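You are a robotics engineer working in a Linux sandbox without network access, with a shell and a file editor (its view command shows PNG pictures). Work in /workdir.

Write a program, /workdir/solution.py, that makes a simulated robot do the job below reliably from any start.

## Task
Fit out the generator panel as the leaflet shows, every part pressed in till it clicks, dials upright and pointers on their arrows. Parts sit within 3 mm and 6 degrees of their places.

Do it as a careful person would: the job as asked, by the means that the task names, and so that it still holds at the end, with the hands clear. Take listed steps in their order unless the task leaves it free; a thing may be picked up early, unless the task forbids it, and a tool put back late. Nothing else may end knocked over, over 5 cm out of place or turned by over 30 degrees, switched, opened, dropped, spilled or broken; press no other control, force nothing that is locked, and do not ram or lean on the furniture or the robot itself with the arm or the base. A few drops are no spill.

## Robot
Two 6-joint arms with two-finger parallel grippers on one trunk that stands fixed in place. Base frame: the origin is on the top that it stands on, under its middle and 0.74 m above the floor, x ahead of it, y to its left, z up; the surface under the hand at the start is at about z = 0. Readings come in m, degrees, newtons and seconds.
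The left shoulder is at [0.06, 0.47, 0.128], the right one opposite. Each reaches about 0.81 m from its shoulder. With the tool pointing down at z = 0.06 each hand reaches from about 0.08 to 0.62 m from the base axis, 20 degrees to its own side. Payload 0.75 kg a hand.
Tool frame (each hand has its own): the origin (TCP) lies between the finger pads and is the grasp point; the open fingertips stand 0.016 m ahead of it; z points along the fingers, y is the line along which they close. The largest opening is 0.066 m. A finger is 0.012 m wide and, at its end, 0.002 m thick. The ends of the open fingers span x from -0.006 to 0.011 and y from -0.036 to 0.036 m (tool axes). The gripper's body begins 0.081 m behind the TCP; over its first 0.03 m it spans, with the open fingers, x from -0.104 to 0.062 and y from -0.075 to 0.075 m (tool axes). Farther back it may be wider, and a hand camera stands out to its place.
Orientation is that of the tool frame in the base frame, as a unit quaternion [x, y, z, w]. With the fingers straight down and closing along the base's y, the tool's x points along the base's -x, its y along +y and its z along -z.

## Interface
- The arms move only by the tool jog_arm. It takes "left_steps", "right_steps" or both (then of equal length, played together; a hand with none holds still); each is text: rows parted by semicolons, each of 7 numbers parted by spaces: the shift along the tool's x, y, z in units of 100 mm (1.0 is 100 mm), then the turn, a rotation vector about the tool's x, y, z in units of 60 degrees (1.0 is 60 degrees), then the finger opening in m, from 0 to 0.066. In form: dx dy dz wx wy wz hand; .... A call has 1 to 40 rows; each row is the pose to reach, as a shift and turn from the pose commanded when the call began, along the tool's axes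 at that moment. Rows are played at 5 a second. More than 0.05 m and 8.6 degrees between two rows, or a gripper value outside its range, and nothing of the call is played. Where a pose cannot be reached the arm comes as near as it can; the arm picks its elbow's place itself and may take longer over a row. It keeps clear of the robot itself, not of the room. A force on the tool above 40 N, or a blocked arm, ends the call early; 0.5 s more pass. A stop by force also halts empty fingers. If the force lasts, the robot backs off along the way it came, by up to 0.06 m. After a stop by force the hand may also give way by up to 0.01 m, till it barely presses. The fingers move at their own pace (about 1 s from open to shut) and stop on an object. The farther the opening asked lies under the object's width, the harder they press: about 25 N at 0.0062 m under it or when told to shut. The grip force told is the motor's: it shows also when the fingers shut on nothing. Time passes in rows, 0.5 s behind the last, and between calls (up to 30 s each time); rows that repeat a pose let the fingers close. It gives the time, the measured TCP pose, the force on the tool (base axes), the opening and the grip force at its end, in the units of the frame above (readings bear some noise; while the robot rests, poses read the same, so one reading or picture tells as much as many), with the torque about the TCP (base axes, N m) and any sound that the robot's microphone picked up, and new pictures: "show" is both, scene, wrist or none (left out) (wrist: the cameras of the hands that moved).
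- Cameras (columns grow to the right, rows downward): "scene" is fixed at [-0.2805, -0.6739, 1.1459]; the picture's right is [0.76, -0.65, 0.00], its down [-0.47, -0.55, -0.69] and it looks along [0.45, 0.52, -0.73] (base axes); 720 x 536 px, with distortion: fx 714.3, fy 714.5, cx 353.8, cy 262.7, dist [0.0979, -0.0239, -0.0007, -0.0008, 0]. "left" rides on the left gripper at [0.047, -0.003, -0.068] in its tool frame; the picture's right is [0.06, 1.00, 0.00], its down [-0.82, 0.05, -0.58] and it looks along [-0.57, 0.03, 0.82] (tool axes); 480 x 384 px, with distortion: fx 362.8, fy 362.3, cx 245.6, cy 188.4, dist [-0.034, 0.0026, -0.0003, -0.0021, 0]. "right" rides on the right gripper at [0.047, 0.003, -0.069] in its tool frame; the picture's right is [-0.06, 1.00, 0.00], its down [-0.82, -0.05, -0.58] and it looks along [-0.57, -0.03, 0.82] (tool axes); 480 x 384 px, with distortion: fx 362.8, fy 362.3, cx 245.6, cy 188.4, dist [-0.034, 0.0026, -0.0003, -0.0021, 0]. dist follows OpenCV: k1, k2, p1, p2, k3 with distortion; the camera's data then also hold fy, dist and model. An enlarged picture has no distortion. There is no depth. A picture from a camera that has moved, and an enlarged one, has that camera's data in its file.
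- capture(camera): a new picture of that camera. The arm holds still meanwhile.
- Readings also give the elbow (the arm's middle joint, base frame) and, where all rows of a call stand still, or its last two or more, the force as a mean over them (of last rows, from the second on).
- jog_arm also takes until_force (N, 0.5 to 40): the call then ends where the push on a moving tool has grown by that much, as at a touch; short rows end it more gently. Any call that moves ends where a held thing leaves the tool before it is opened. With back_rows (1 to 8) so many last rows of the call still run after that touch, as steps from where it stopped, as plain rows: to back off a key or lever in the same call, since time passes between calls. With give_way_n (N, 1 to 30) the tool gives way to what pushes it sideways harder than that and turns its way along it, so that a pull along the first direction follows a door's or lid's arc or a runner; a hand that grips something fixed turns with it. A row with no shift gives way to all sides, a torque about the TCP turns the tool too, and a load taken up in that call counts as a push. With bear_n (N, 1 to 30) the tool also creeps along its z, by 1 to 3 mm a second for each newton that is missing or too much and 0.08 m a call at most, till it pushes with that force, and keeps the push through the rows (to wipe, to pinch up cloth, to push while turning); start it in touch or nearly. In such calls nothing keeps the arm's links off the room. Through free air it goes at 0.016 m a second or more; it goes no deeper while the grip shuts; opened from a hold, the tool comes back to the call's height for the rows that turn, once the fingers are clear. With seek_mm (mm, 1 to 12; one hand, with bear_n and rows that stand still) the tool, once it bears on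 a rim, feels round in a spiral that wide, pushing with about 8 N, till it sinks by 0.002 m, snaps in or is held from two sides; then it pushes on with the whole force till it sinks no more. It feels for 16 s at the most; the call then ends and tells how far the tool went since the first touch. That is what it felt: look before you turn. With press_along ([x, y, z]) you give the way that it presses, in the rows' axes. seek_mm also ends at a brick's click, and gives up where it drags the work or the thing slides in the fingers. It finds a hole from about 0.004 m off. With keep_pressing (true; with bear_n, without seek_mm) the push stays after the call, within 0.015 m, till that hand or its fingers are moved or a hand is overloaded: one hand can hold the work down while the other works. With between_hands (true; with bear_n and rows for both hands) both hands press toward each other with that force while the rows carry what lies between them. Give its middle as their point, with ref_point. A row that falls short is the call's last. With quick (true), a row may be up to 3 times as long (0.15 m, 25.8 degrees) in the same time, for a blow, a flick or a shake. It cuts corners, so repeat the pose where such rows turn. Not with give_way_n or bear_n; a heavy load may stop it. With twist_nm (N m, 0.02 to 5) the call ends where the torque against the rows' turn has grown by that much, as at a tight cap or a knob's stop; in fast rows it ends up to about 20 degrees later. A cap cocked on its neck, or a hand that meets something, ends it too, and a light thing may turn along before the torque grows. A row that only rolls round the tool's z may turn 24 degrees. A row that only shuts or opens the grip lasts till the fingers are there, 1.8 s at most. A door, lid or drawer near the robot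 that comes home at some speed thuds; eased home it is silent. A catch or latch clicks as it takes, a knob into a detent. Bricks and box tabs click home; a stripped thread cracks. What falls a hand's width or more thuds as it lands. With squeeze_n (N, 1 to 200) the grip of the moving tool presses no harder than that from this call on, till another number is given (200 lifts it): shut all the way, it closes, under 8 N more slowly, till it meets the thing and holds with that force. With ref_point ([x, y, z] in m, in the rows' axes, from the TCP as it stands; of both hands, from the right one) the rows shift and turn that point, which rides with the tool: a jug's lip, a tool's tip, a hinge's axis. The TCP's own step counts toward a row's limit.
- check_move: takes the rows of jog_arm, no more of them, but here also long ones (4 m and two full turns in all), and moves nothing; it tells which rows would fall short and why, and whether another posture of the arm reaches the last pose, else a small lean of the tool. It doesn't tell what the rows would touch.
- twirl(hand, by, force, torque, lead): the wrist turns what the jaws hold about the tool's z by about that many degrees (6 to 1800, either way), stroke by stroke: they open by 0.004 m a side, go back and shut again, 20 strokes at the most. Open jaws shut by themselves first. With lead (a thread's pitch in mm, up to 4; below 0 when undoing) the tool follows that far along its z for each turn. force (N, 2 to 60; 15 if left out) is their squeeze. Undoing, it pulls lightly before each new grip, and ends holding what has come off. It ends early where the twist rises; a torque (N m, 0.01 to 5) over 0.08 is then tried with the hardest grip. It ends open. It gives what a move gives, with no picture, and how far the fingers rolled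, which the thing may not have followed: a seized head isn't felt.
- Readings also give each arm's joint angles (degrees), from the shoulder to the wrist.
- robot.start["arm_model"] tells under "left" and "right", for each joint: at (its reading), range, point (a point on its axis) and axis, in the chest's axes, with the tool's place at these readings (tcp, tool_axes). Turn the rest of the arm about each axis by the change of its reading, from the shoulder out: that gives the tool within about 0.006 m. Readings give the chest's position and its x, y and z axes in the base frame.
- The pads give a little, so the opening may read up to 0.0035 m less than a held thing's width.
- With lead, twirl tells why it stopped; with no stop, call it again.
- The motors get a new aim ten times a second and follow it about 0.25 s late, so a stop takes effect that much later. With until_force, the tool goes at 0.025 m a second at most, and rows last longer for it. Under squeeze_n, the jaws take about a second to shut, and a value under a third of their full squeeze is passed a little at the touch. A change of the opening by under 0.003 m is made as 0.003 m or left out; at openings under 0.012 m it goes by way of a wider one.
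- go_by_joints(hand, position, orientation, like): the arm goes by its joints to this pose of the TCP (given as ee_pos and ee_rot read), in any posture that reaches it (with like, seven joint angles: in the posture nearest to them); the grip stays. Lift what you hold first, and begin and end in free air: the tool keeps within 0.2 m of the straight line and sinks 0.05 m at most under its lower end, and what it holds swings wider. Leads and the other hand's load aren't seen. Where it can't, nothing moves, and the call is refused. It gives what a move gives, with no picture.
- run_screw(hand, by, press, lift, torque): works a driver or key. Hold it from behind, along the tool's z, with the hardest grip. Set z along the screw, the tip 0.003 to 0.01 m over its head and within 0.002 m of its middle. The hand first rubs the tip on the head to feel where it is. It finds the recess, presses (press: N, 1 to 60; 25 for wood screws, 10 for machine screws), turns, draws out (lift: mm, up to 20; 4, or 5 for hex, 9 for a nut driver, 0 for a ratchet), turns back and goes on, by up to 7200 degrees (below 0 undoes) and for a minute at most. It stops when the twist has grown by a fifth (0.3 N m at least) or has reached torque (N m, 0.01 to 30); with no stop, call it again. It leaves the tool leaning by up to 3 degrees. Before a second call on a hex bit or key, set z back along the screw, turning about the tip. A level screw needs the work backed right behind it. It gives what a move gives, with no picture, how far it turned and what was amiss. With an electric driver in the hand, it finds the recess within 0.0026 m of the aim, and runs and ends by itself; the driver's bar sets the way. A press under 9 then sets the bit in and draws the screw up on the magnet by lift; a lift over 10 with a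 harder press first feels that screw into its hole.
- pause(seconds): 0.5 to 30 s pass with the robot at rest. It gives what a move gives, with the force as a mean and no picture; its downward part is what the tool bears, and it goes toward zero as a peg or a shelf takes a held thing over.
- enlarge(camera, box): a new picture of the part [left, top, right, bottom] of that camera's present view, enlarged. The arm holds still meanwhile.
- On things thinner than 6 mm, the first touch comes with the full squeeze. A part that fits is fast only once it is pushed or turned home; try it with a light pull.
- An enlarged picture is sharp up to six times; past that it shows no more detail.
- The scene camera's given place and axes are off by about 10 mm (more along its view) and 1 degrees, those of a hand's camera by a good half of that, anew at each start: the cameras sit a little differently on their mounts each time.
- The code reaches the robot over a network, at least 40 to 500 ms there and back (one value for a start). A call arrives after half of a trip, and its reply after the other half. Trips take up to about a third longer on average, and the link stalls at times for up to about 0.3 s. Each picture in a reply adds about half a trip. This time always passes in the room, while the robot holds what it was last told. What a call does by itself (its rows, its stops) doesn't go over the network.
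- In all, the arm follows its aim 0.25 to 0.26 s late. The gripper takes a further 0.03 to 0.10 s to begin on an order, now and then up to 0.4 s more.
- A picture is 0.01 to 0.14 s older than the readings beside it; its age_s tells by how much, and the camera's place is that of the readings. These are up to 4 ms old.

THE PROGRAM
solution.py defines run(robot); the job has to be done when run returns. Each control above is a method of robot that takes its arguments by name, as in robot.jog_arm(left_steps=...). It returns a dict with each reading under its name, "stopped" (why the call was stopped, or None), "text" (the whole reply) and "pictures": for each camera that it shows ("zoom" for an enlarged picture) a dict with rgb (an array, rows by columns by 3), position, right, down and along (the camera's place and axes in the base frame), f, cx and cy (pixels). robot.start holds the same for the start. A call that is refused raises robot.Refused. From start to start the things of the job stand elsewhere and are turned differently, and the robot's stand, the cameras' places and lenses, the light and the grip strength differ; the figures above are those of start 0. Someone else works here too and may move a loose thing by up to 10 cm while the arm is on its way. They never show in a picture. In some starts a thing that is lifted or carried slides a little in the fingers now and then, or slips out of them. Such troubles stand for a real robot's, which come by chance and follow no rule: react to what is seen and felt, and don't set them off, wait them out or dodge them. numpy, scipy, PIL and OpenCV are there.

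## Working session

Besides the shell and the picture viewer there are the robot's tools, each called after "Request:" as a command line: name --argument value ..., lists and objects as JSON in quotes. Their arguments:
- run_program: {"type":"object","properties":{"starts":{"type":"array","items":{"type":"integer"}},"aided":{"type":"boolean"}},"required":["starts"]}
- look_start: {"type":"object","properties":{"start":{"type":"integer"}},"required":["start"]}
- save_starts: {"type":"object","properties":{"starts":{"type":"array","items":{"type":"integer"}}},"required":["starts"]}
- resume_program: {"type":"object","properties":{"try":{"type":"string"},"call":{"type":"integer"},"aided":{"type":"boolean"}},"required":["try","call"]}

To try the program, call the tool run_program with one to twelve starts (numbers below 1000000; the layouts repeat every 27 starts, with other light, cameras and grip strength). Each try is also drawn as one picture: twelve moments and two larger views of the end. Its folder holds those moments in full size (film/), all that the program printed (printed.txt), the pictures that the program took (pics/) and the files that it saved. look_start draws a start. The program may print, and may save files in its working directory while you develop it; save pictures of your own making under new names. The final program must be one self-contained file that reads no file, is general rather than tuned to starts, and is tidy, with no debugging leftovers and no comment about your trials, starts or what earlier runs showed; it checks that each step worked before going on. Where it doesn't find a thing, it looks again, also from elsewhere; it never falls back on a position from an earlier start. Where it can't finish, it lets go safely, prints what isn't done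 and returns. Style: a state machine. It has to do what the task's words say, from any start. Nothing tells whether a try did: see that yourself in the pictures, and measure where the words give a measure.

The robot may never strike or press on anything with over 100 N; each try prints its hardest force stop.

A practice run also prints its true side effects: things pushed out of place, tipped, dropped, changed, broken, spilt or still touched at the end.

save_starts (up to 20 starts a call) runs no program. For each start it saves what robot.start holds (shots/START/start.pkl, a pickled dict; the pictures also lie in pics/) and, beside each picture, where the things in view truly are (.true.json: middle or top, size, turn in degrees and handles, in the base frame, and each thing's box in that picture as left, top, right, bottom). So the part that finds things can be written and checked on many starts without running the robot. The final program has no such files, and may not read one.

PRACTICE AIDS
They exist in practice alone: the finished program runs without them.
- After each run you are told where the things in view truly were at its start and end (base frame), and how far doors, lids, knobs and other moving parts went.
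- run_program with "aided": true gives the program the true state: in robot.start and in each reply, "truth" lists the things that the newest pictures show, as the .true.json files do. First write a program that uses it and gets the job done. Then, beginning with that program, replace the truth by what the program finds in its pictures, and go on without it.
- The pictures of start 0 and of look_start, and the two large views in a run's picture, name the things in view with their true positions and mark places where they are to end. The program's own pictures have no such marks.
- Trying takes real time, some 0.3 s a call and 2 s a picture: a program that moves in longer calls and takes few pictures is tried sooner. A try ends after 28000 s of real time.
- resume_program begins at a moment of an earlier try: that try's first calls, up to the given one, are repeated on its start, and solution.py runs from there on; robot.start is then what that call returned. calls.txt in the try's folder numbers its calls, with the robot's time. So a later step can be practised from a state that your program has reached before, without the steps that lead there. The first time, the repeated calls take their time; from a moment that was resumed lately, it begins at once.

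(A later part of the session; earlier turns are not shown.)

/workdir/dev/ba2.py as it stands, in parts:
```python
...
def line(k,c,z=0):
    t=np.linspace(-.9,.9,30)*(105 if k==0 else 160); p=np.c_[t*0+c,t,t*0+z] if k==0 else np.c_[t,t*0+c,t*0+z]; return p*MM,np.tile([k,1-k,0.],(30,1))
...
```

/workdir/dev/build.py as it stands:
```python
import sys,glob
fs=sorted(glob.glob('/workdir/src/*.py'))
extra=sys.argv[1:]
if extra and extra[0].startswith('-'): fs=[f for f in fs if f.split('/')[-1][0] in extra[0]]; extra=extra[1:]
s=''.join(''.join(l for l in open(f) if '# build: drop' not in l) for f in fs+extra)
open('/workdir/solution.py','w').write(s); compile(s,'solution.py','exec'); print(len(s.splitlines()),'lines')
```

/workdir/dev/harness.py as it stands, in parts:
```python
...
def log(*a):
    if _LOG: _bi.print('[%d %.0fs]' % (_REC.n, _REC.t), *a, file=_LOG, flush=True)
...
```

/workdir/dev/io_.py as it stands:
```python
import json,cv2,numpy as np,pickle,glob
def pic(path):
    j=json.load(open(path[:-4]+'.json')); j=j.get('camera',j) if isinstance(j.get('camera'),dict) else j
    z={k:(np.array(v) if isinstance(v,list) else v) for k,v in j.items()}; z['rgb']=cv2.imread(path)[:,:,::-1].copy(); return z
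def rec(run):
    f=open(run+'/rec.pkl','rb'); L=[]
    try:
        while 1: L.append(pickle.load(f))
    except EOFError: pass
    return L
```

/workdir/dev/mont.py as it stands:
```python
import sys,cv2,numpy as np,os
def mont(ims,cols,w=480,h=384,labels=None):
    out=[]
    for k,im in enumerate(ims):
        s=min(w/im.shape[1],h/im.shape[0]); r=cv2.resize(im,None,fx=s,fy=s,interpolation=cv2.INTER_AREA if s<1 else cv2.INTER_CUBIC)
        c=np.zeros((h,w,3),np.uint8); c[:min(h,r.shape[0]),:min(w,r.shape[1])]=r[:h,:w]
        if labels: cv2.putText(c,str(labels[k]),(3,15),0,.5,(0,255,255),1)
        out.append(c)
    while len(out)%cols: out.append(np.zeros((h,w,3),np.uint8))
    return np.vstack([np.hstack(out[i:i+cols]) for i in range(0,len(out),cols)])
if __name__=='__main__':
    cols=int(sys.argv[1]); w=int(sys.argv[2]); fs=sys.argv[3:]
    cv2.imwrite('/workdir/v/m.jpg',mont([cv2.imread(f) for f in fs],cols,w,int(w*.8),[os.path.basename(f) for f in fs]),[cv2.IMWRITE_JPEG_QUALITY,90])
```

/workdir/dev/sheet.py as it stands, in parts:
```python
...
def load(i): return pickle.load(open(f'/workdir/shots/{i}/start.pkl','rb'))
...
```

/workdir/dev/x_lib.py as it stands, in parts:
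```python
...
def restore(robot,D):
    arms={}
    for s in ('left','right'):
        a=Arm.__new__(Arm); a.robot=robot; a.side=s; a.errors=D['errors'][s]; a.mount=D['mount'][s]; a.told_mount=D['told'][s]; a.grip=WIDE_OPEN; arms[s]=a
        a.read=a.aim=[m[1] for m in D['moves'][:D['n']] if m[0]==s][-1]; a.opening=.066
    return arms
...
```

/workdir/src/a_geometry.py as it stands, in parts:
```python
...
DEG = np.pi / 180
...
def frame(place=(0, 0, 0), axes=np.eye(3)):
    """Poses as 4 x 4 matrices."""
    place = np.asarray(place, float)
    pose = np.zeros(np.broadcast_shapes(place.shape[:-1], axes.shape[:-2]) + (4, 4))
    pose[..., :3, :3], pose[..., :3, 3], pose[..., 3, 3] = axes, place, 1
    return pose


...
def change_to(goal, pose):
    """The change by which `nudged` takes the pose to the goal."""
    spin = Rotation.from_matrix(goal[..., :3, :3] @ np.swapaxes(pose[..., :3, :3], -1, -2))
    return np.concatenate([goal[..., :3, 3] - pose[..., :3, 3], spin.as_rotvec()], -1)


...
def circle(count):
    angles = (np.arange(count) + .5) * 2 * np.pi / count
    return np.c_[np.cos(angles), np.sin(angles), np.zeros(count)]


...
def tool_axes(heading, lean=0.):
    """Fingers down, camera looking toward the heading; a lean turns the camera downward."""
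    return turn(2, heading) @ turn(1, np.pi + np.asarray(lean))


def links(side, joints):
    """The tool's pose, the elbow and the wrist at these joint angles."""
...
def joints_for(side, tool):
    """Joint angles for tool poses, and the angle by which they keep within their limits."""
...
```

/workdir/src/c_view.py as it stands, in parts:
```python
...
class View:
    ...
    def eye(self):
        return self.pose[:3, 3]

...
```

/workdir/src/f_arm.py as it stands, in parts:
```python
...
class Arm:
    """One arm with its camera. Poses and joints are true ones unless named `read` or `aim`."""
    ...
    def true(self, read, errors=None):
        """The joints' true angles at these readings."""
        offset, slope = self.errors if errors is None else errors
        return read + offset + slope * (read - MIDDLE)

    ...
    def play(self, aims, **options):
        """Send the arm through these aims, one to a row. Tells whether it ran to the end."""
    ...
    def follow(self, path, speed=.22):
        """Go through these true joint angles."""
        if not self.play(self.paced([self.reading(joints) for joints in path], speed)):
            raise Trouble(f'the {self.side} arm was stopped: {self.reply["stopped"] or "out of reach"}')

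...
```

```bash
cd /workdir; cut -c1-330 runs/015_start0/log.txt | grep -v '^left_\|^right_\|^chest\|^time'; python3 dev/mont.py 4 440 $(ls runs/015_start0/pics/*zoom.png | tail -20)
```

```text
[2 102s] buzzer 0.7497511308943057 0.9411764705882353 [273.49 354.3   -1.67]
[3 105s]   settle [-1.6   1.23 -3.97  0.23  0.88  0.11] [0.25 0.72 0.21 0.27 0.04 0.29]
[4 106s]   settle [-0.27  0.75  0.61 -0.14 -0.2   0.27] [0.39 0.36 0.42 0.3  0.14 0.18]
[5 108s]   settle [-0.52 -0.31 -0.44  0.2   0.04 -0.45] [0.15 0.45 0.44 0.11 0.12 0.28]
[6 110s]   settle [ 0.82  0.74  1.   -0.14 -0.2   0.38] [0.41 0.22 0.43 0.14 0.13 0.18]
[7 112s]   settle [-0.71 -0.8  -0.63  0.24  0.14 -0.45] [ 0.05  0.42  0.38 -0.03  0.04  0.17]
[8 114s]   slide [-0.97 -0.77 -1.69  0.03  0.09 -0.16] [2.5, -0.5, 7.3] 0.0459
[10 116s] grip 0.028 23.9
[11 116s] inhand 0.68 [-1.09  0.91  2.1  -0.39  1.35  0.01] [0.14 0.13 0.21 0.26 0.22 1.  ]
[12 119s]   slide [ 5.14 -2.18 11.74 -0.98 -1.75  0.05] [0.2, 0.7, -9.7] 0.028
[13 119s] inhand 0.7 [-1.14  0.92  2.07 -0.47  1.2   0.01] [0.14 0.13 0.22 0.27 0.23 1.  ]
[15 125s]   settle [-0.29  0.98 -2.95  0.27  0.41  0.24] [ 0.15  0.25  0.23 -0.31  0.07 -0.01]
[16 126s]   settle [-0.36 -0.13  0.87 -0.2   0.1  -0.26] [ 0.17  0.09  0.28 -0.49  0.14 -0.36]
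[17 129s]   settle [ 0.07 -0.43  0.48 -0.18 -0.17  0.36] [ 0.11 -0.    0.32 -0.38  0.31  0.11]
[18 131s]   settle [ 0.21 -0.13 -0.02 -0.13  0.32 -0.23] [ 0.3   0.03  0.28 -0.75  0.31 -0.43]
[19 133s]   settle [ 0.49  1.27  0.85  0.37 -0.37  0.01] [ 0.2  -0.07  0.26 -0.25 -0.03 -0.15]
[20 133s] inhand 0.6666666666666666 [ 0.2  -0.01 -0.24  0.08  0.09 -0.  ] [0.15 0.14 0.21 0.26 0.23 1.  ]
[20 133s] panel 0.8428571428571429 [-0.27  0.69  0.54  0.82 -0.61  0.2 ]
[21 136s]   settle [ 1.08  0.16 -1.02  0.09 -0.05  0.19] [ 0.31  0.04  0.25 -0.38  0.07 -0.09]
[22 137s]   settle [-0.39 -0.44  0.16 -0.02 -0.02  0.05] [ 0.23  0.07  0.17 -0.37  0.04  0.04]
[23 139s]   settle [-0.63  2.05 -1.81  0.17  0.17 -0.07] [ 0.29 -0.07  0.73 -0.48  0.26 -0.13]
[24 141s]   settle [ 1.01 -2.03  0.25 -0.09 -0.23 -0.17] [ 0.24  0.22  0.26 -0.28  0.23 -0.18]
[25 143s]   settle [-1.01  0.85 -0.23  0.02  0.09  0.3 ] [ 0.19  0.06  0.54 -0.36  0.3   0.15]
[26 143s] inhand 0.6862745098039216 [ 0.04 -0.08 -0.05  0.19  0.   -0.  ] [0.15 0.14 0.22 0.27 0.23 1.  ]
[26 143s] panel 0.8571428571428571 [-0.48 -0.28  0.21  0.17 -0.14  0.11]
[26 143s] to go [ -1.34   0.54 -25.05   0.28  -0.12   0.  ]
[27 146s]   slide [-1.4  -0.52 -2.04  0.53  0.01 -0.51] [-0.4, -0.1, 6.8] 0.028
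[29 148s]   slide [-1.03  0.15  0.83 -0.04  0.09 -0.02] [2.2, -3.2, 5.8] 0.028
[31 151s]    < jog_arm None heard: snap
[31 151s] bear [-1.58  0.5   2.56  0.33  0.45  0.01] [-0.5, 4.8, 21.4]
[31 151s] time_s: 151.4
left joints allow a turn about the tool's z of: [200.0, -140.0]
heard: snap
[32 151s] inhand 0.7450980392156863 [ 1.91 -0.21 -1.28  0.53  2.49 -0.03] [0.2  0.22 0.23 0.41 0.31 1.  ]
[33 154s] opened [-1.58  0.4   2.46  0.33  0.45  0.01]
[34 156s]   slide [ 1.43 -3.06 31.12 -3.15 -1.29  0.2 ] [0.2, 1.8, -8.3] 0.04
[37 160s] lens 0.7687842886676391 0.8144329896907216 [296.32 446.11  -0.18]
[38 162s]   settle [-1.4   0.33  6.81 -0.58 -0.2   0.41] [ 0.5  -1.42 -0.21  0.71 -1.36  0.53]
[39 165s]   settle [ 0.92 -0.14 -0.86 -0.07 -0.15  0.15] [ 0.54 -1.23 -0.2   0.78 -1.    0.46]
[40 167s]   settle [ 0.64  0.4   1.73  0.11 -0.33 -0.46] [ 0.53 -1.57 -0.27  0.6  -1.1   0.8 ]
[41 169s]   settle [-0.29 -0.53 -1.6  -0.13  0.36  0.14] [ 0.54 -1.16 -0.29  0.81 -1.06  0.8 ]
[42 170s]   settle [ 0.75 -0.37  0.76  0.21 -0.13  0.26] [ 0.29 -1.19 -0.45  0.53 -1.14  0.11]
[43 172s]   slide [-2.15  0.05 -0.63  0.19  0.03 -0.13] [3.2, 1.3, 6.8] 0.0442
[45 175s] grip 0.0269 24.6
[46 175s] inhand 0.8148148148148148 [ 0.15  1.    0.16 -0.04  0.22  0.  ] [0.11 0.1  0.2  0.25 0.24 1.  ]
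[47 177s]   slide [ 7.42  1.11 10.82 -0.27 -2.03 -0.15] [0.6, 0.3, -9.4] 0.0269
[48 177s] inhand 0.7962962962962963 [ 0.23  0.97  0.08 -0.04  0.35  0.  ] [0.1  0.08 0.21 0.29 0.25 1.  ]
[50 183s]   settle [ 2.49  0.82  9.52 -0.5  -0.59  0.68] [ 0.22 -1.13 -0.49  0.38 -0.93  0.61]
[51 185s]   settle [-1.13  0.13 -0.51 -0.17  0.04 -0.33] [ 0.11 -1.27 -0.19  0.28 -0.63  0.35]
[52 187s]   settle [ 0.   -0.27  1.12  0.12 -0.2   0.05] [-0.03 -1.3  -0.39  0.53 -0.9   0.63]
[53 190s]   settle [ 0.85 -0.16  0.08 -0.24 -0.18  0.04] [ 0.05 -1.4  -0.27  0.61 -0.58  0.64]
[54 192s]   settle [-0.83 -0.76  0.33  0.2   0.39 -0.06] [ 0.04 -1.16 -0.67  0.29 -1.07  0.45]
[55 192s] inhand 0.7592592592592593 [ 0.05  0.03  0.13 -0.05  0.19  0.  ] [0.13 0.1  0.19 0.29 0.27 1.  ]
[55 192s] panel 0.9281045751633987 [ 0.63  0.1  -1.12 -0.35  0.57 -0.32]
[56 194s]   settle [ 0.43  0.91 -0.7  -0.07 -0.26  0.29] [ 0.04 -1.36 -0.39  0.43 -0.8   0.76]
[57 196s]   settle [-0.57  0.12 -0.77  0.23  0.26 -0.44] [ 0.05 -1.18 -0.48  0.26 -1.01  0.25]
[58 198s]   settle [ 0.55 -0.09  0.97 -0.21 -0.33  0.18] [-0.   -1.4  -0.39  0.51 -0.81  0.58]
[59 200s]   settle [-0.57  0.22 -0.95  0.37  0.32 -0.07] [ 0.01 -1.11 -0.57  0.34 -1.18  0.42]
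[60 202s]   settle [-0.39  0.51 -0.14 -0.35 -0.03  0.17] [ 0.05 -1.41 -0.14  0.21 -0.72  0.51]
[61 202s] inhand 0.8 [-0.05 -0.01  0.05 -0.02 -0.05  0.  ] [0.13 0.12 0.2  0.29 0.28 1.  ]
[61 202s] panel 0.9007633587786259 [ 0.1  -0.15  0.32 -0.23  0.08 -0.06]
[61 202s] to go [ -0.5    0.54 -14.42  -0.54   0.08  -0.  ]
[62 204s]   slide [ 0.77 -0.13 -0.29  0.09  0.22 -0.  ] [0.6, -3.6, 6.3] 0.0269
[64 206s]   slide [ 0.77 -0.32 -0.21 -0.05  0.15  0.12] [-1.3, -0.2, 4.8] 0.0269
[66 209s]    < jog_arm None heard: snap
[66 209s] bear [0.35 0.31 0.34 0.46 0.2  0.  ] [-3.5, 6.0, 27.3]
[66 209s] time_s: 209.4
left joints allow a turn about the tool's z of: [200.0, -140.0]
heard: snap
[67 209s] inhand 0.8148148148148148 [ 0.47  0.15 -0.47 -0.36  1.06  0.01] [0.11 0.11 0.19 0.3  0.25 1.  ]
[68 212s] opened [0.35 0.21 0.24 0.46 0.2  0.  ]
[69 214s]   slide [ 0.56 -1.58 27.66 -2.83 -1.38  0.13] [-0.7, 1.1, -9.1] 0.0378
[70 214s] real 218 s, cpu 1 s
```

View /workdir/v/m.jpg

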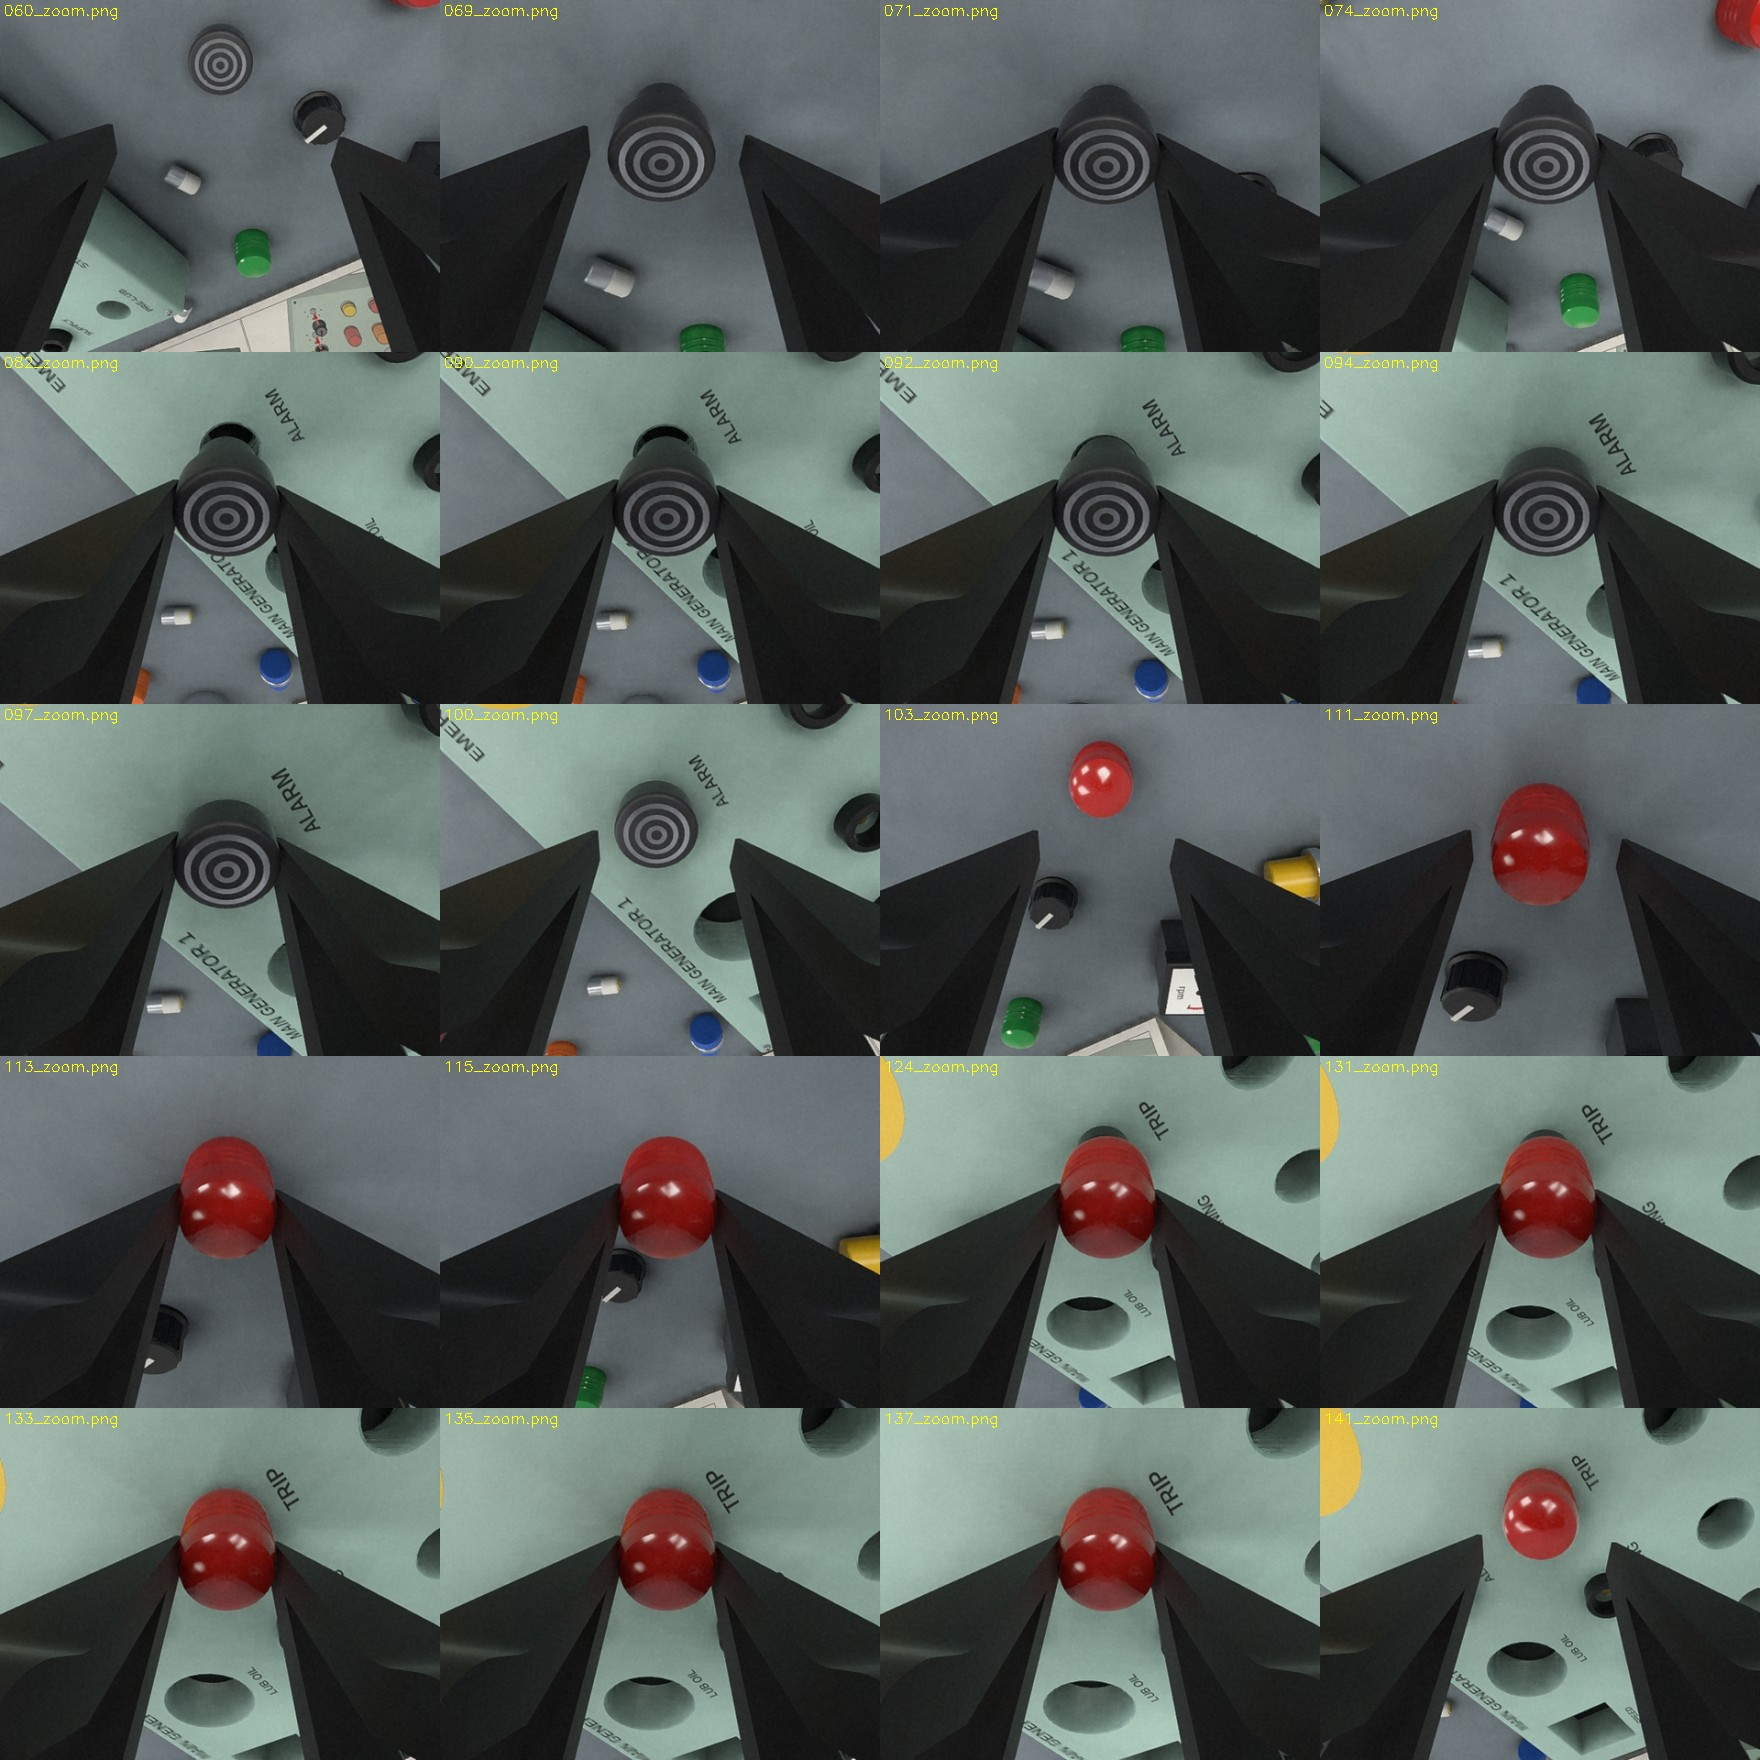

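```bash
cd /workdir; cat > dev/x_fr.py <<'E'
def run(robot):
    D=pickle.load(open('/workdir/runs/014_start0/data.pkl','rb')); D['n']=21
    st=pickle.load(open('/workdir/runs/014_start0/rec.pkl','rb')); D['told']={s:Arm(type('R',(),dict(start=st)),s).told_mount for s in ('left','right')}
    arms=restore(robot,D); arm=arms['left']; out=[]
    for p in ((.21,.07,.16),(.35,.35,.14)):
        q=joints_for('left',frame(p,tool_axes(-40*DEG)))[0]; arm.follow([q-3*DEG]); arm.follow([q],.05); out.append((arm.aim,arm.read))
        def step(d,rows=1):
            arm.play(arm.aim+np.linspace(0,1,rows+1)[1:,None]*d*DEG*np.ones(6)); out.append((arm.aim,arm.read))
        for d in [0]*3+[.05]*4+[.2]*3+[0]*2+[-.15]*14+[0]*2+[.15]*14+[0]*2: step(d)
        for d in (-1,1,-1,1): step(d,3); step(0); step(0,10)
    pickle.dump(out,open('fr.pkl','wb'))
E
python3 dev/build.py dev/x_lib.py dev/x_fr.py dev/harness.py; ls runs/015_start0; python3 -c "
import json;j=json.load(open('shots/0/pics/000_scene.true.json'));j=j if isinstance(j,list) else j.get('things',j);print(str(j)[:900])"
```

```text
774 lines
calls.txt
film
film.png
keep.pkl
log.txt
pics
printed.txt
rec.pkl
solution.py
[{'name': 'generator panel', 'centre': [0.24, 0.128, 0.033], 'size': [0.32, 0.21, 0.066], 'yaw': 179.0, 'tilt': 0, 'foot_top_z': [0.0, 0.066], 'box': [198, 229, 387, 380]}, {'name': 'square speed meter', 'centre': [0.43, 0.423, 0.02], 'size': [0.048, 0.048, 0.039], 'yaw': -36.0, 'tilt': 0, 'foot_top_z': [0.0, 0.039], 'box': [272, 176, 293, 202]}, {'name': 'round oil gauge', 'centre': [0.443, -0.134, 0.02], 'size': [0.052, 0.052, 0.039], 'yaw': -105.0, 'tilt': 0, 'foot_top_z': [0.0, 0.039], 'box': [443, 310, 471, 342]}, {'name': 'alarm buzzer', 'centre': [0.278, 0.352, 0.017], 'size': [0.03, 0.03, 0.033], 'yaw':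 99.0, 'tilt': 0, 'foot_top_z': [0.0, 0.033], 'box': [240, 226, 255, 244]}, {'name': 'red mushroom button', 'centre': [0.265, -0.169, 0.024], 'size': [0.04, 0.04, 0.048], 'yaw': 39.0, 'tilt': 0, 'foot_top_z': [0.0, 0.048], 'box': [393, 372, 415, 398]}, {'name': 'panel bulb', 'centr
```

Request:
resume_program --try "runs/014_start0" --call 44

```text
start 0: the program ran to its end; ended at 248 s after 116 calls; force stops 0; side effects: none; picture: runs/016_start0/film.png
truly, at the start (base frame, m): generator panel middle [0.24, 0.128, 0.033], turned 179.0 degrees; square speed meter middle [0.43, 0.423, 0.02], turned -36.0 degrees; round oil gauge middle [0.443, -0.134, 0.02], turned -105.0 degrees; alarm buzzer middle [0.278, 0.352, 0.017], turned 99.0 degrees; red mushroom button middle [0.265, -0.169, 0.024], turned 39.0 degrees; panel bulb middle [0.182, 0.301, 0.007], turned 164.0 degrees; panel bulb middle [0.311, -0.058, 0.007], turned -119.0 degrees; panel bulb middle [0.453, 0.178, 0.007], turned 123.0 degrees; panel bulb middle [0.332, 0.28, 0.007], turned -160.0 degrees; white lamp lens middle [0.236, -0.078, 0.014], turned 117.0 degrees; green lamp lens middle [0.416, 0.282, 0.014], turned 5.0 degrees; orange lamp lens middle [0.362, -0.158, 0.014], turned 8.0 degrees; red lamp lens middle [0.302, 0.444, 0.014], turned -50.0 degrees; blue push button middle [0.415, -0.03, 0.013], turned -25.0 degrees; green push button middle [0.569, 0.459, 0.013], turned -81.0 degrees; red push button middle [0.199, -0.148, 0.013], turned 158.0 degrees
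truly, at the end (base frame, m): generator panel middle [0.24, 0.128, 0.033], turned 179.0 degrees; square speed meter middle [0.43, 0.423, 0.02], turned -36.0 degrees; round oil gauge middle [0.443, -0.134, 0.02], turned -105.0 degrees; alarm buzzer middle [0.278, 0.352, 0.017], turned 99.0 degrees; red mushroom button middle [0.265, -0.169, 0.024], turned 39.0 degrees; panel bulb middle [0.182, 0.301, 0.007], turned 164.0 degrees; panel bulb middle [0.311, -0.058, 0.007], turned -119.0 degrees; panel bulb middle [0.453, 0.178, 0.007], turned 123.0 degrees; panel bulb middle [0.332, 0.28, 0.007], turned -160.0 degrees; white lamp lens middle [0.236, -0.078, 0.014], turned 117.0 degrees; green lamp lens middle [0.416, 0.282, 0.014], turned 5.0 degrees; orange lamp lens middle [0.362, -0.158, 0.014], turned 8.0 degrees; red lamp lens middle [0.302, 0.444, 0.014], turned -50.0 degrees; blue push button middle [0.415, -0.03, 0.013], turned -25.0 degrees; green push button middle [0.569, 0.459, 0.013], turned -81.0 degrees; red push button middle [0.199, -0.148, 0.013], turned 158.0 degrees
```

```bash
cd /workdir; cat > dev/t1.py <<'E'
import sys; sys.path[:0]=['src','dev']
from f_arm import *
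from io_ import *
o=np.array(pickle.load(open('runs/016_start0/fr.pkl','rb')))/DEG; n=len(o)//2
ims=[]
for h in (o[:n],o[n:]):
    row=[]
    for j in range(6):
        im=np.full((400,300,3),255,'u1'); a=h[:,0,j]-h[0,0,j]; r=h[:,1,j]-h[0,0,j]
        for y in (-2,-1,0,1): cv2.line(im,(0,int(130-y*110)),(300,int(130-y*110)),(200,200,200))
        for v,c in ((a,(0,0,255)),(r,(0,0,0))):
            P=np.c_[np.arange(n)*5.2+3,130-v*110].astype('i4'); cv2.polylines(im,[P],0,c,1,cv2.LINE_AA)
            for p in P: cv2.circle(im,tuple(map(int,p)),1,c,-1)
        row.append(im)
    ims.append(np.hstack(row))
cv2.imwrite('v/m.png',np.vstack(ims))
E
python3 dev/t1.py
```

```text
(no output)
```

View /workdir/v/m.png

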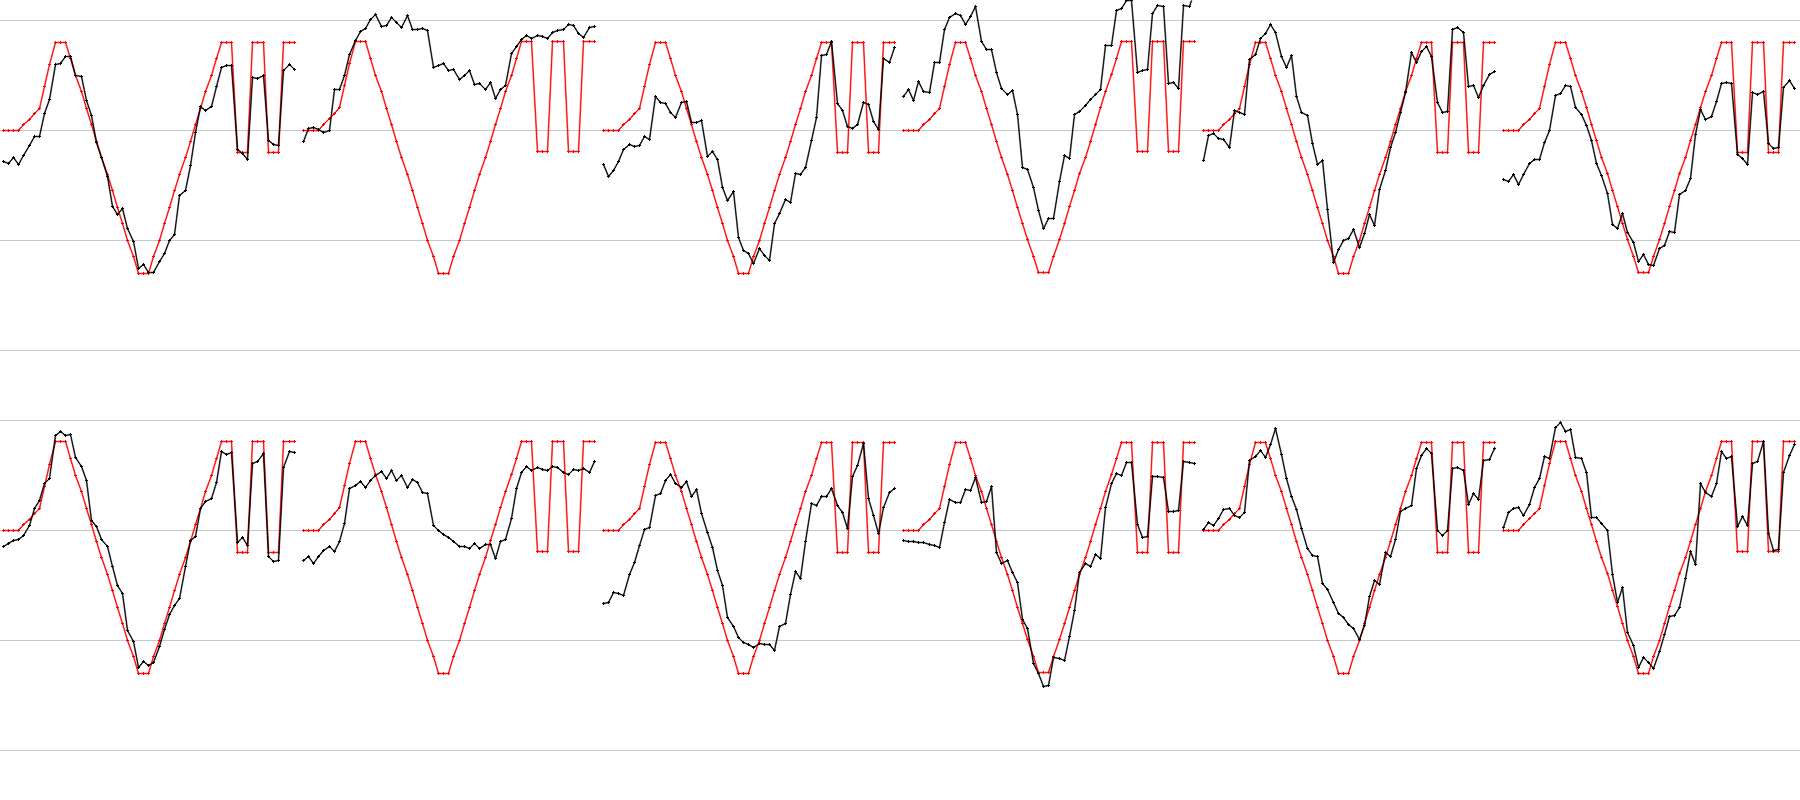

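```bash
cd /workdir; cat > dev/t1.py <<'E'
import sys; sys.path[:0]=['src','dev']
from f_arm import *
from io_ import *
np.set_printoptions(suppress=True,precision=2,linewidth=170)
L=rec('runs/016_start0')[1:]
for n,k,r in L[1:30]:
    print(np.array(r['left_ee_pos'])*1000,r['left_ee_rot'],r['left_joint angles'],np.array(r['left_elbow'])*1000)
E
python3 dev/t1.py
```

```text
[207.5  60.6 164.6] [0.336, 0.942, -0.022, 0.011] [69.9, 13.7, 0.0, 84.2, 0.6, 79.5, 30.5] [104. 349. 405.]
[207.5  60.9 164.2] [0.336, 0.942, -0.02, 0.01] [69.9, 13.7, 0.0, 84.3, 0.6, 79.5, 30.5] [104. 349. 405.]
[207.5  61.2 163.9] [0.336, 0.942, -0.02, 0.009] [69.9, 13.7, 0.0, 84.3, 0.6, 79.5, 30.5] [104. 349. 405.]
[207.5  61.4 163.6] [0.336, 0.942, -0.019, 0.01] [69.9, 13.7, 0.0, 84.4, 0.6, 79.5, 30.5] [104. 349. 405.]
[207.6  61.9 163.2] [0.336, 0.942, -0.019, 0.009] [69.8, 13.7, 0.0, 84.4, 0.6, 79.6, 30.4] [105.1 349.  405.1]
[208.3  62.1 162.8] [0.336, 0.942, -0.019, 0.009] [69.7, 13.8, 0.0, 84.4, 0.6, 79.6, 30.3] [105.1 349.  405.1]
[209.4  63.4 160.1] [0.336, 0.942, -0.013, 0.007] [69.7, 14.1, 0.0, 84.5, 0.3, 79.8, 30.3] [105.  347.1 404.8]
[209.4  63.4 160. ] [0.336, 0.942, -0.013, 0.007] [69.7, 14.1, 0.0, 84.5, 0.3, 79.9, 30.3] [104.9 347.  404.1]
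[211.8  64.5 158.6] [0.336, 0.942, -0.01, 0.008] [69.4, 14.3, 0.0, 84.5, 0.1, 79.9, 30.1] [105.9 346.9 403.9]
[212.5  66.4 157.3] [0.336, 0.942, -0.005, 0.005] [69.3, 14.4, 0.0, 84.6, 0.0, 80.2, 30.0] [107.  345.9 403.9]
[214.2  69.  154.3] [0.336, 0.942, -0.001, 0.002] [69.0, 14.6, 0.0, 84.8, 0.0, 80.5, 29.7] [108.1 345.  403.2]
[214.2  69.2 154. ] [0.336, 0.942, 0.0, 0.001] [69.0, 14.7, 0.0, 84.8, 0.0, 80.5, 29.7] [108.1 345.  403.2]
[214.3  69.4 153.8] [0.336, 0.942, 0.0, 0.0] [69.0, 14.7, 0.0, 84.8, 0.0, 80.5, 29.7] [108.1 345.  403.2]
[214.6  69.4 153.6] [0.336, 0.942, 0.001, 0.0] [69.0, 14.7, 0.0, 84.8, -0.1, 80.6, 29.7] [108.1 345.  403.2]
[213.8  68.6 153.5] [0.336, 0.942, 0.001, 0.001] [69.1, 14.7, 0.0, 84.8, -0.1, 80.4, 29.8] [108.1 345.  403.2]
[212.8  68.1 153.6] [0.335, 0.942, -0.002, 0.0] [69.1, 14.7, 0.0, 84.8, 0.1, 80.4, 29.8] [108.1 345.  403.2]
[211.1  67.1 153.5] [0.336, 0.942, -0.003, 0.0] [69.3, 14.7, 0.0, 84.8, 0.2, 80.3, 30.0] [106.9 345.1 403.1]
[210.3  66.3 153.9] [0.336, 0.942, -0.003, 0.0] [69.5, 14.7, 0.0, 84.7, 0.2, 80.3, 30.1] [106.9 345.1 403.1]
[208.4  64.2 154.3] [0.336, 0.942, -0.007, 0.001] [69.7, 14.7, 0.0, 84.7, 0.4, 80.0, 30.3] [106.  343.8 403. ]
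[207.1  63.3 154.6] [0.336, 0.942, -0.009, 0.001] [69.9, 14.7, 0.0, 84.6, 0.6, 80.0, 30.4] [106.  343.8 403. ]
[206.2  61.3 155.5] [0.336, 0.942, -0.011, 0.002] [70.0, 14.7, 0.0, 84.5, 0.6, 79.7, 30.6] [106.  343.8 403. ]
[204.6  60.1 156.2] [0.336, 0.942, -0.013, 0.004] [70.3, 14.7, 0.0, 84.4, 0.6, 79.6, 30.8] [104.9 344.1 402.8]
[203.7  58.7 156.6] [0.336, 0.942, -0.016, 0.004] [70.3, 14.7, 0.0, 84.3, 0.9, 79.3, 30.8] [104.9 344.1 402.8]
[202.9  57.4 157.9] [0.336, 0.942, -0.02, 0.002] [70.3, 14.7, 0.0, 84.1, 1.3, 79.3, 30.8] [104.9 344.1 402.8]
[202.2  55.  158.7] [0.336, 0.942, -0.024, 0.005] [70.5, 14.6, 0.0, 84.0, 1.4, 78.9, 30.9] [104.9 344.1 402.8]
[201.2  53.4 161. ] [0.336, 0.942, -0.03, 0.008] [70.6, 14.4, 0.0, 84.0, 1.5, 78.5, 31.1] [104.  345.1 404.1]
[199.2  51.3 163.1] [0.336, 0.941, -0.033, 0.008] [70.8, 14.3, 0.0, 83.6, 1.7, 78.6, 31.2] [103.1 345.1 404. ]
[199.   51.  163.6] [0.336, 0.941, -0.034, 0.007] [70.9, 14.3, 0.0, 83.6, 1.8, 78.6, 31.2] [103.1 345.1 404. ]
[198.8  50.9 164.2] [0.336, 0.941, -0.034, 0.008] [70.9, 14.3, 0.0, 83.5, 1.8, 78.6, 31.2] [103.1 346.1 404. ]
```

```bash
cd /workdir; sed -n 72,80p runs/015_start0/calls.txt; cat > dev/x_fr.py <<'E'
def run(robot):
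    def j(s,**k):
        r=robot.jog_arm(left_steps=s,**k); log(s[:40],k,np.array(r['left_ee_pos'])*1000,r['left_ft_force'],r['left_joint angles'],r['left_opening'])
    log(np.array(robot.start['left_ee_pos'])*1000)
    g=' 0 0 0 .022'
    j('0 0 0'+g); j(';'.join(['0 0 0'+g]*10),bear_n=20)
    j('0 0 0'+g); j('0 0 0'+g); j('0 0 -.005'+g); j('0 0 -.02'+g); g=' 0 0 0 .04'; j('0 0 0'+g)
    for k in range(12): j('0 0 -.04'+g)
E
python3 dev/build.py dev/x_lib.py dev/x_fr.py dev/harness.py
```

```text
72 146.0 s enlarge
73 148.1 s jog_arm
74 148.4 s enlarge
75 151.4 s jog_arm
76 151.8 s enlarge
77 153.7 s jog_arm
78 155.7 s jog_arm
79 156.1 s enlarge
80 159.7 s jog_arm
771 lines
```

Request:
resume_program --try "runs/015_start0" --call 72

```text
start 0: the program ran to its end; ended at 169 s after 19 calls; force stops 0; side effects: none; picture: runs/017_start0/film.png
truly, at the start (base frame, m): generator panel middle [0.24, 0.128, 0.033], turned 179.0 degrees; square speed meter middle [0.43, 0.423, 0.02], turned -36.0 degrees; round oil gauge middle [0.443, -0.134, 0.02], turned -105.0 degrees; alarm buzzer middle [0.278, 0.352, 0.017], turned 99.0 degrees; red mushroom button middle [0.265, -0.169, 0.024], turned 39.0 degrees; panel bulb middle [0.182, 0.301, 0.007], turned 164.0 degrees; panel bulb middle [0.311, -0.058, 0.007], turned -119.0 degrees; panel bulb middle [0.453, 0.178, 0.007], turned 123.0 degrees; panel bulb middle [0.332, 0.28, 0.007], turned -160.0 degrees; white lamp lens middle [0.236, -0.078, 0.014], turned 117.0 degrees; green lamp lens middle [0.416, 0.282, 0.014], turned 5.0 degrees; orange lamp lens middle [0.362, -0.158, 0.014], turned 8.0 degrees; red lamp lens middle [0.302, 0.444, 0.014], turned -50.0 degrees; blue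 push button middle [0.415, -0.03, 0.013], turned -25.0 degrees; green push button middle [0.569, 0.459, 0.013], turned -81.0 degrees; red push button middle [0.199, -0.148, 0.013], turned 158.0 degrees
truly, at the end (base frame, m): generator panel middle [0.24, 0.128, 0.033], turned 179.0 degrees; square speed meter middle [0.43, 0.423, 0.02], turned -36.0 degrees; round oil gauge middle [0.443, -0.134, 0.02], turned -105.0 degrees; alarm buzzer middle [0.208, 0.069, 0.049], turned 99.0 degrees; red mushroom button middle [0.265, -0.169, 0.024], turned 39.0 degrees; panel bulb middle [0.182, 0.301, 0.007], turned 164.0 degrees; panel bulb middle [0.311, -0.058, 0.007], turned -119.0 degrees; panel bulb middle [0.453, 0.178, 0.007], turned 123.0 degrees; panel bulb middle [0.332, 0.28, 0.007], turned -160.0 degrees; white lamp lens middle [0.236, -0.078, 0.014], turned 117.0 degrees; green lamp lens middle [0.416, 0.282, 0.014], turned 5.0 degrees; orange lamp lens middle [0.362, -0.158, 0.014], turned 8.0 degrees; red lamp lens middle [0.302, 0.444, 0.014], turned -50.0 degrees; blue push button middle [0.415, -0.03, 0.013], turned -25.0 degrees; green push button middle [0.569, 0.459, 0.013], turned -81.0 degrees; red push button middle [0.199, -0.148, 0.013], turned 158.0 degrees
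```

```bash
cd /workdir; cut -c1-200 runs/017_start0/log.txt
```

```text
[0 0s] [205.3  62.2  88. ]
[1 147s] 0 0 0 0 0 0 .022 {} [205.4  61.9  86.4] [-0.1, -0.2, 2.8] [70.7, 17.1, 0.0, 94.7, -0.6, 65.5, 32.1] 0.028
[2 150s]    < jog_arm None heard: snap
[2 150s] 0 0 0 0 0 0 .022;0 0 0 0 0 0 .022;0 0 0  {'bear_n': 20} [205.9  61.7  69.6] [-1.1, 2.9, 21.7] [70.7, 18.3, 0.0, 96.4, -0.8, 62.4, 32.2] 0.028
[3 151s] 0 0 0 0 0 0 .022 {} [205.9  61.7  69.6] [-1.7, 3.3, 22.1] [70.7, 18.3, 0.0, 96.4, -0.8, 62.3, 32.3] 0.028
[4 152s] 0 0 0 0 0 0 .022 {} [206.   61.7  69.6] [-0.2, 3.1, 21.4] [70.7, 18.3, 0.0, 96.4, -0.8, 62.3, 32.3] 0.028
[5 153s] 0 0 -.005 0 0 0 .022 {} [206.   61.7  69.5] [-1.3, 3.7, 20.5] [70.7, 18.3, 0.0, 96.4, -0.8, 62.3, 32.3] 0.028
[6 154s] 0 0 -.02 0 0 0 .022 {} [205.9  61.7  69.5] [0.4, 0.8, 18.1] [70.7, 18.3, 0.0, 96.4, -0.8, 62.3, 32.3] 0.028
[7 156s] 0 0 0 0 0 0 .04 {} [206.   61.7  69.7] [-0.8, 2.5, -0.3] [70.7, 18.2, 0.0, 96.4, -0.9, 62.3, 32.4] 0.04
[8 157s] 0 0 -.04 0 0 0 .04 {} [205.6  61.8  67.4] [-0.4, 0.2, 5.7] [70.7, 18.5, 0.0, 96.4, -0.8, 62.3, 32.0] 0.04
[9 158s] 0 0 -.04 0 0 0 .04 {} [205.5  62.6  67.3] [-2.7, 6.3, -0.8] [70.6, 18.5, 0.0, 96.4, -0.7, 62.6, 31.9] 0.0403
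[10 159s] 0 0 -.04 0 0 0 .04 {} [204.9  65.   67.5] [-2.3, 6.1, -1.8] [70.6, 18.5, 0.0, 96.4, -0.7, 63.3, 31.8] 0.04
[11 160s] 0 0 -.04 0 0 0 .04 {} [204.1  67.   67.7] [-4.0, 8.5, -3.9] [70.6, 18.5, 0.0, 96.3, -0.7, 64.0, 31.8] 0.04
[12 161s] 0 0 -.04 0 0 0 .04 {} [203.9  68.   68.7] [-3.6, 6.9, -5.3] [70.6, 18.5, 0.0, 96.1, -0.7, 64.7, 31.7] 0.04
[13 162s] 0 0 -.04 0 0 0 .04 {} [204.   67.8  70.9] [-2.8, 5.9, -6.1] [70.6, 18.5, 0.0, 95.6, -0.7, 65.4, 31.7] 0.04
[14 164s] 0 0 -.04 0 0 0 .04 {} [203.8  68.5  71.9] [-0.3, 5.8, -7.1] [70.6, 18.5, 0.0, 95.4, -0.7, 65.9, 31.7] 0.04
[15 165s] 0 0 -.04 0 0 0 .04 {} [203.7  68.1  75. ] [-1.6, 4.0, -7.6] [70.6, 18.5, 0.0, 94.9, -0.7, 66.6, 31.7] 0.04
[16 166s] 0 0 -.04 0 0 0 .04 {} [203.6  68.3  76.9] [-0.5, 2.2, -7.6] [70.6, 18.4, 0.0, 94.5, -0.6, 67.3, 31.7] 0.04
[17 167s] 0 0 -.04 0 0 0 .04 {} [203.4  68.8  81. ] [-0.9, 1.3, -8.5] [70.6, 18.1, 0.0, 94.3, -0.6, 67.9, 31.7] 0.04
[18 168s] 0 0 -.04 0 0 0 .04 {} [203.7  68.6  85.1] [-0.1, 1.5, -8.4] [70.6, 17.8, 0.0, 93.8, -0.6, 68.7, 31.7] 0.04
[19 169s] 0 0 -.04 0 0 0 .04 {} [203.8  68.3  88.9] [-0.8, 0.8, -8.4] [70.6, 17.6, 0.0, 93.3, -0.6, 69.4, 31.7] 0.04
[19 169s] real 60 s, cpu 0 s
```

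```bash
cd /workdir; cat > dev/t_k.py <<'E'
import sys; sys.path[:0]=['src','dev']
from f_arm import *
from io_ import *
np.set_printoptions(suppress=True,precision=2,linewidth=170)
def pose(r,s): return frame(r[s+'_ee_pos'],Rotation.from_quat(r[s+'_ee_rot']).as_matrix())
def jac(s,q): return change_to(links(s,q+np.eye(6)*1e-6)[0],links(s,q)[0])/1e-6
for run in sys.argv[1:]:
  L=rec(run)
  for s in ('left','right'):
    C=pose(L[0],s); X=[];T=[];Q=[];W=[]; last=joints_for(s,C)[0]
    for n,k,r in L[1:]:
        if n!='jog_arm' or s+'_steps' not in k: continue
        if 'out of' in r['text']: break
        rows=np.array([[float(x) for x in t.split()] for t in k[s+'_steps'].split(';')]); P=C@frame(rows[:,:3]*.1,Rotation.from_rotvec(rows[:,3:6]*60*DEG).as_matrix()); C=P[-1]
        a=joints_for(s,P)[0]; q=joints_for(s,pose(r,s))[0]; X.append((a[-1]-q)/DEG); T.append(jac(s,q)@np.r_[r[s+'_ft_force'],r[s+'_moment']]); Q.append(q); W.append(np.sign(a[-1]-a[max(0,len(a)-3)]))
    X,T,Q,W=map(np.array,(X,T,Q,W)); print(run,s,len(X))
    for j in range(6):
        A=np.c_[T[:,j],np.ones(len(X))]; c=np.linalg.lstsq(A,X[:,j],rcond=None)[0]
        print('  ',j,'deg/Nm,off',c,'res %.2f'%(X[:,j]-A@c).std(),'tau+ %.2f±%.2f  tau- %.2f±%.2f'%(T[W[:,j]>0,j].mean(),T[W[:,j]>0,j].std(),T[W[:,j]<0,j].mean(),T[W[:,j]<0,j].std()),'lag+ %.2f±%.2f lag- %.2f±%.2f'%(X[W[:,j]>0,j].mean(),X[W[:,j]>0,j].std(),X[W[:,j]<0,j].mean(),X[W[:,j]<0,j].std()))
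E
python3 dev/t_k.py runs/014_start0 runs/014_start15
```

```text
runs/014_start0 left 38
   0 deg/Nm,off [-0.06 -0.02] res 0.26 tau+ -0.44±0.61  tau- 0.27±1.01 lag+ 0.19±0.23 lag- -0.18±0.16
   1 deg/Nm,off [ 0.32 -0.6 ] res 0.62 tau+ 0.66±1.32  tau- -0.02±0.47 lag+ 0.09±0.34 lag- -1.15±0.34
   2 deg/Nm,off [-0.13  0.04] res 0.32 tau+ -3.56±0.61  tau- 3.98±1.65 lag+ 0.53±0.26 lag- -0.51±0.41
   3 deg/Nm,off [-0.2  -0.05] res 0.48 tau+ -0.16±0.40  tau- 0.15±0.44 lag+ 0.22±0.43 lag- -0.32±0.37
   4 deg/Nm,off [ 0.04 -0.05] res 0.41 tau+ 1.25±2.35  tau- -0.69±2.02 lag+ 0.34±0.25 lag- -0.33±0.27
   5 deg/Nm,off [-2.39  0.  ] res 0.34 tau+ -0.02±0.04  tau- 0.02±0.03 lag+ 0.27±0.22 lag- -0.21±0.29
runs/014_start0 right 32
   0 deg/Nm,off [-0.09 -0.24] res 0.23 tau+ -0.29±0.79  tau- 0.31±0.75 lag+ -0.06±0.20 lag- -0.40±0.15
   1 deg/Nm,off [ 0.1  -0.77] res 0.93 tau+ 1.48±1.79  tau- -0.21±0.98 lag+ -0.02±0.57 lag- -1.32±0.77
   2 deg/Nm,off [-0.1  -0.19] res 0.50 tau+ -3.27±1.99  tau- 4.02±2.23 lag+ 0.31±0.20 lag- -0.82±0.45
   3 deg/Nm,off [-0.35  0.86] res 0.38 tau+ -0.05±0.33  tau- 0.12±0.15 lag+ 1.04±0.31 lag- 0.66±0.38
   4 deg/Nm,off [-0.01  0.09] res 0.43 tau+ 1.12±2.82  tau- -1.09±2.64 lag+ 0.36±0.33 lag- -0.23±0.29
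   5 deg/Nm,off [ 0.  -0.3] res 0.36 tau+ -0.01±0.04  tau- -0.00±0.03 lag+ -0.12±0.32 lag- -0.50±0.30
runs/014_start15 left 27
   0 deg/Nm,off [ 0.01 -0.16] res 0.25 tau+ -0.11±0.79  tau- -0.35±1.06 lag+ -0.16±0.29 lag- -0.17±0.20
   1 deg/Nm,off [ 0.43 -0.58] res 0.79 tau+ 0.53±1.04  tau- -0.07±0.64 lag+ 0.43±0.23 lag- -1.16±0.47
   2 deg/Nm,off [-0.13 -0.12] res 0.33 tau+ -3.89±0.87  tau- 3.62±1.01 lag+ 0.40±0.29 lag- -0.62±0.31
   3 deg/Nm,off [-0.39  0.19] res 0.50 tau+ -0.19±0.37  tau- 0.25±0.45 lag+ 0.34±0.58 lag- 0.03±0.46
   4 deg/Nm,off [-0.01 -0.05] res 0.40 tau+ -0.11±2.37  tau- -0.69±2.62 lag+ 0.34±0.22 lag- -0.35±0.20
   5 deg/Nm,off [-6.32 -0.23] res 0.42 tau+ -0.03±0.03  tau- 0.03±0.03 lag+ 0.14±0.41 lag- -0.54±0.37
runs/014_start15 right 30
   0 deg/Nm,off [-0.01  0.09] res 0.39 tau+ -0.64±0.97  tau- 0.01±0.87 lag+ 0.07±0.15 lag- 0.12±0.53
   1 deg/Nm,off [ 0.59 -0.6 ] res 0.86 tau+ 1.07±1.06  tau- -0.20±0.60 lag+ 0.62±0.39 lag- -1.32±0.50
   2 deg/Nm,off [-0.07  0.03] res 0.43 tau+ -3.82±1.24  tau- 4.12±0.63 lag+ 0.29±0.21 lag- -0.24±0.63
   3 deg/Nm,off [-0.77  0.05] res 0.45 tau+ -0.05±0.22  tau- 0.21±0.29 lag+ 0.27±0.46 lag- -0.25±0.42
   4 deg/Nm,off [-0.02 -0.1 ] res 0.34 tau+ 0.41±3.40  tau- -0.26±3.24 lag+ 0.05±0.39 lag- -0.22±0.25
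   5 deg/Nm,off [1.16 0.  ] res 0.48 tau+ -0.01±0.02  tau- 0.02±0.03 lag+ 0.03±0.21 lag- -0.01±0.60
```

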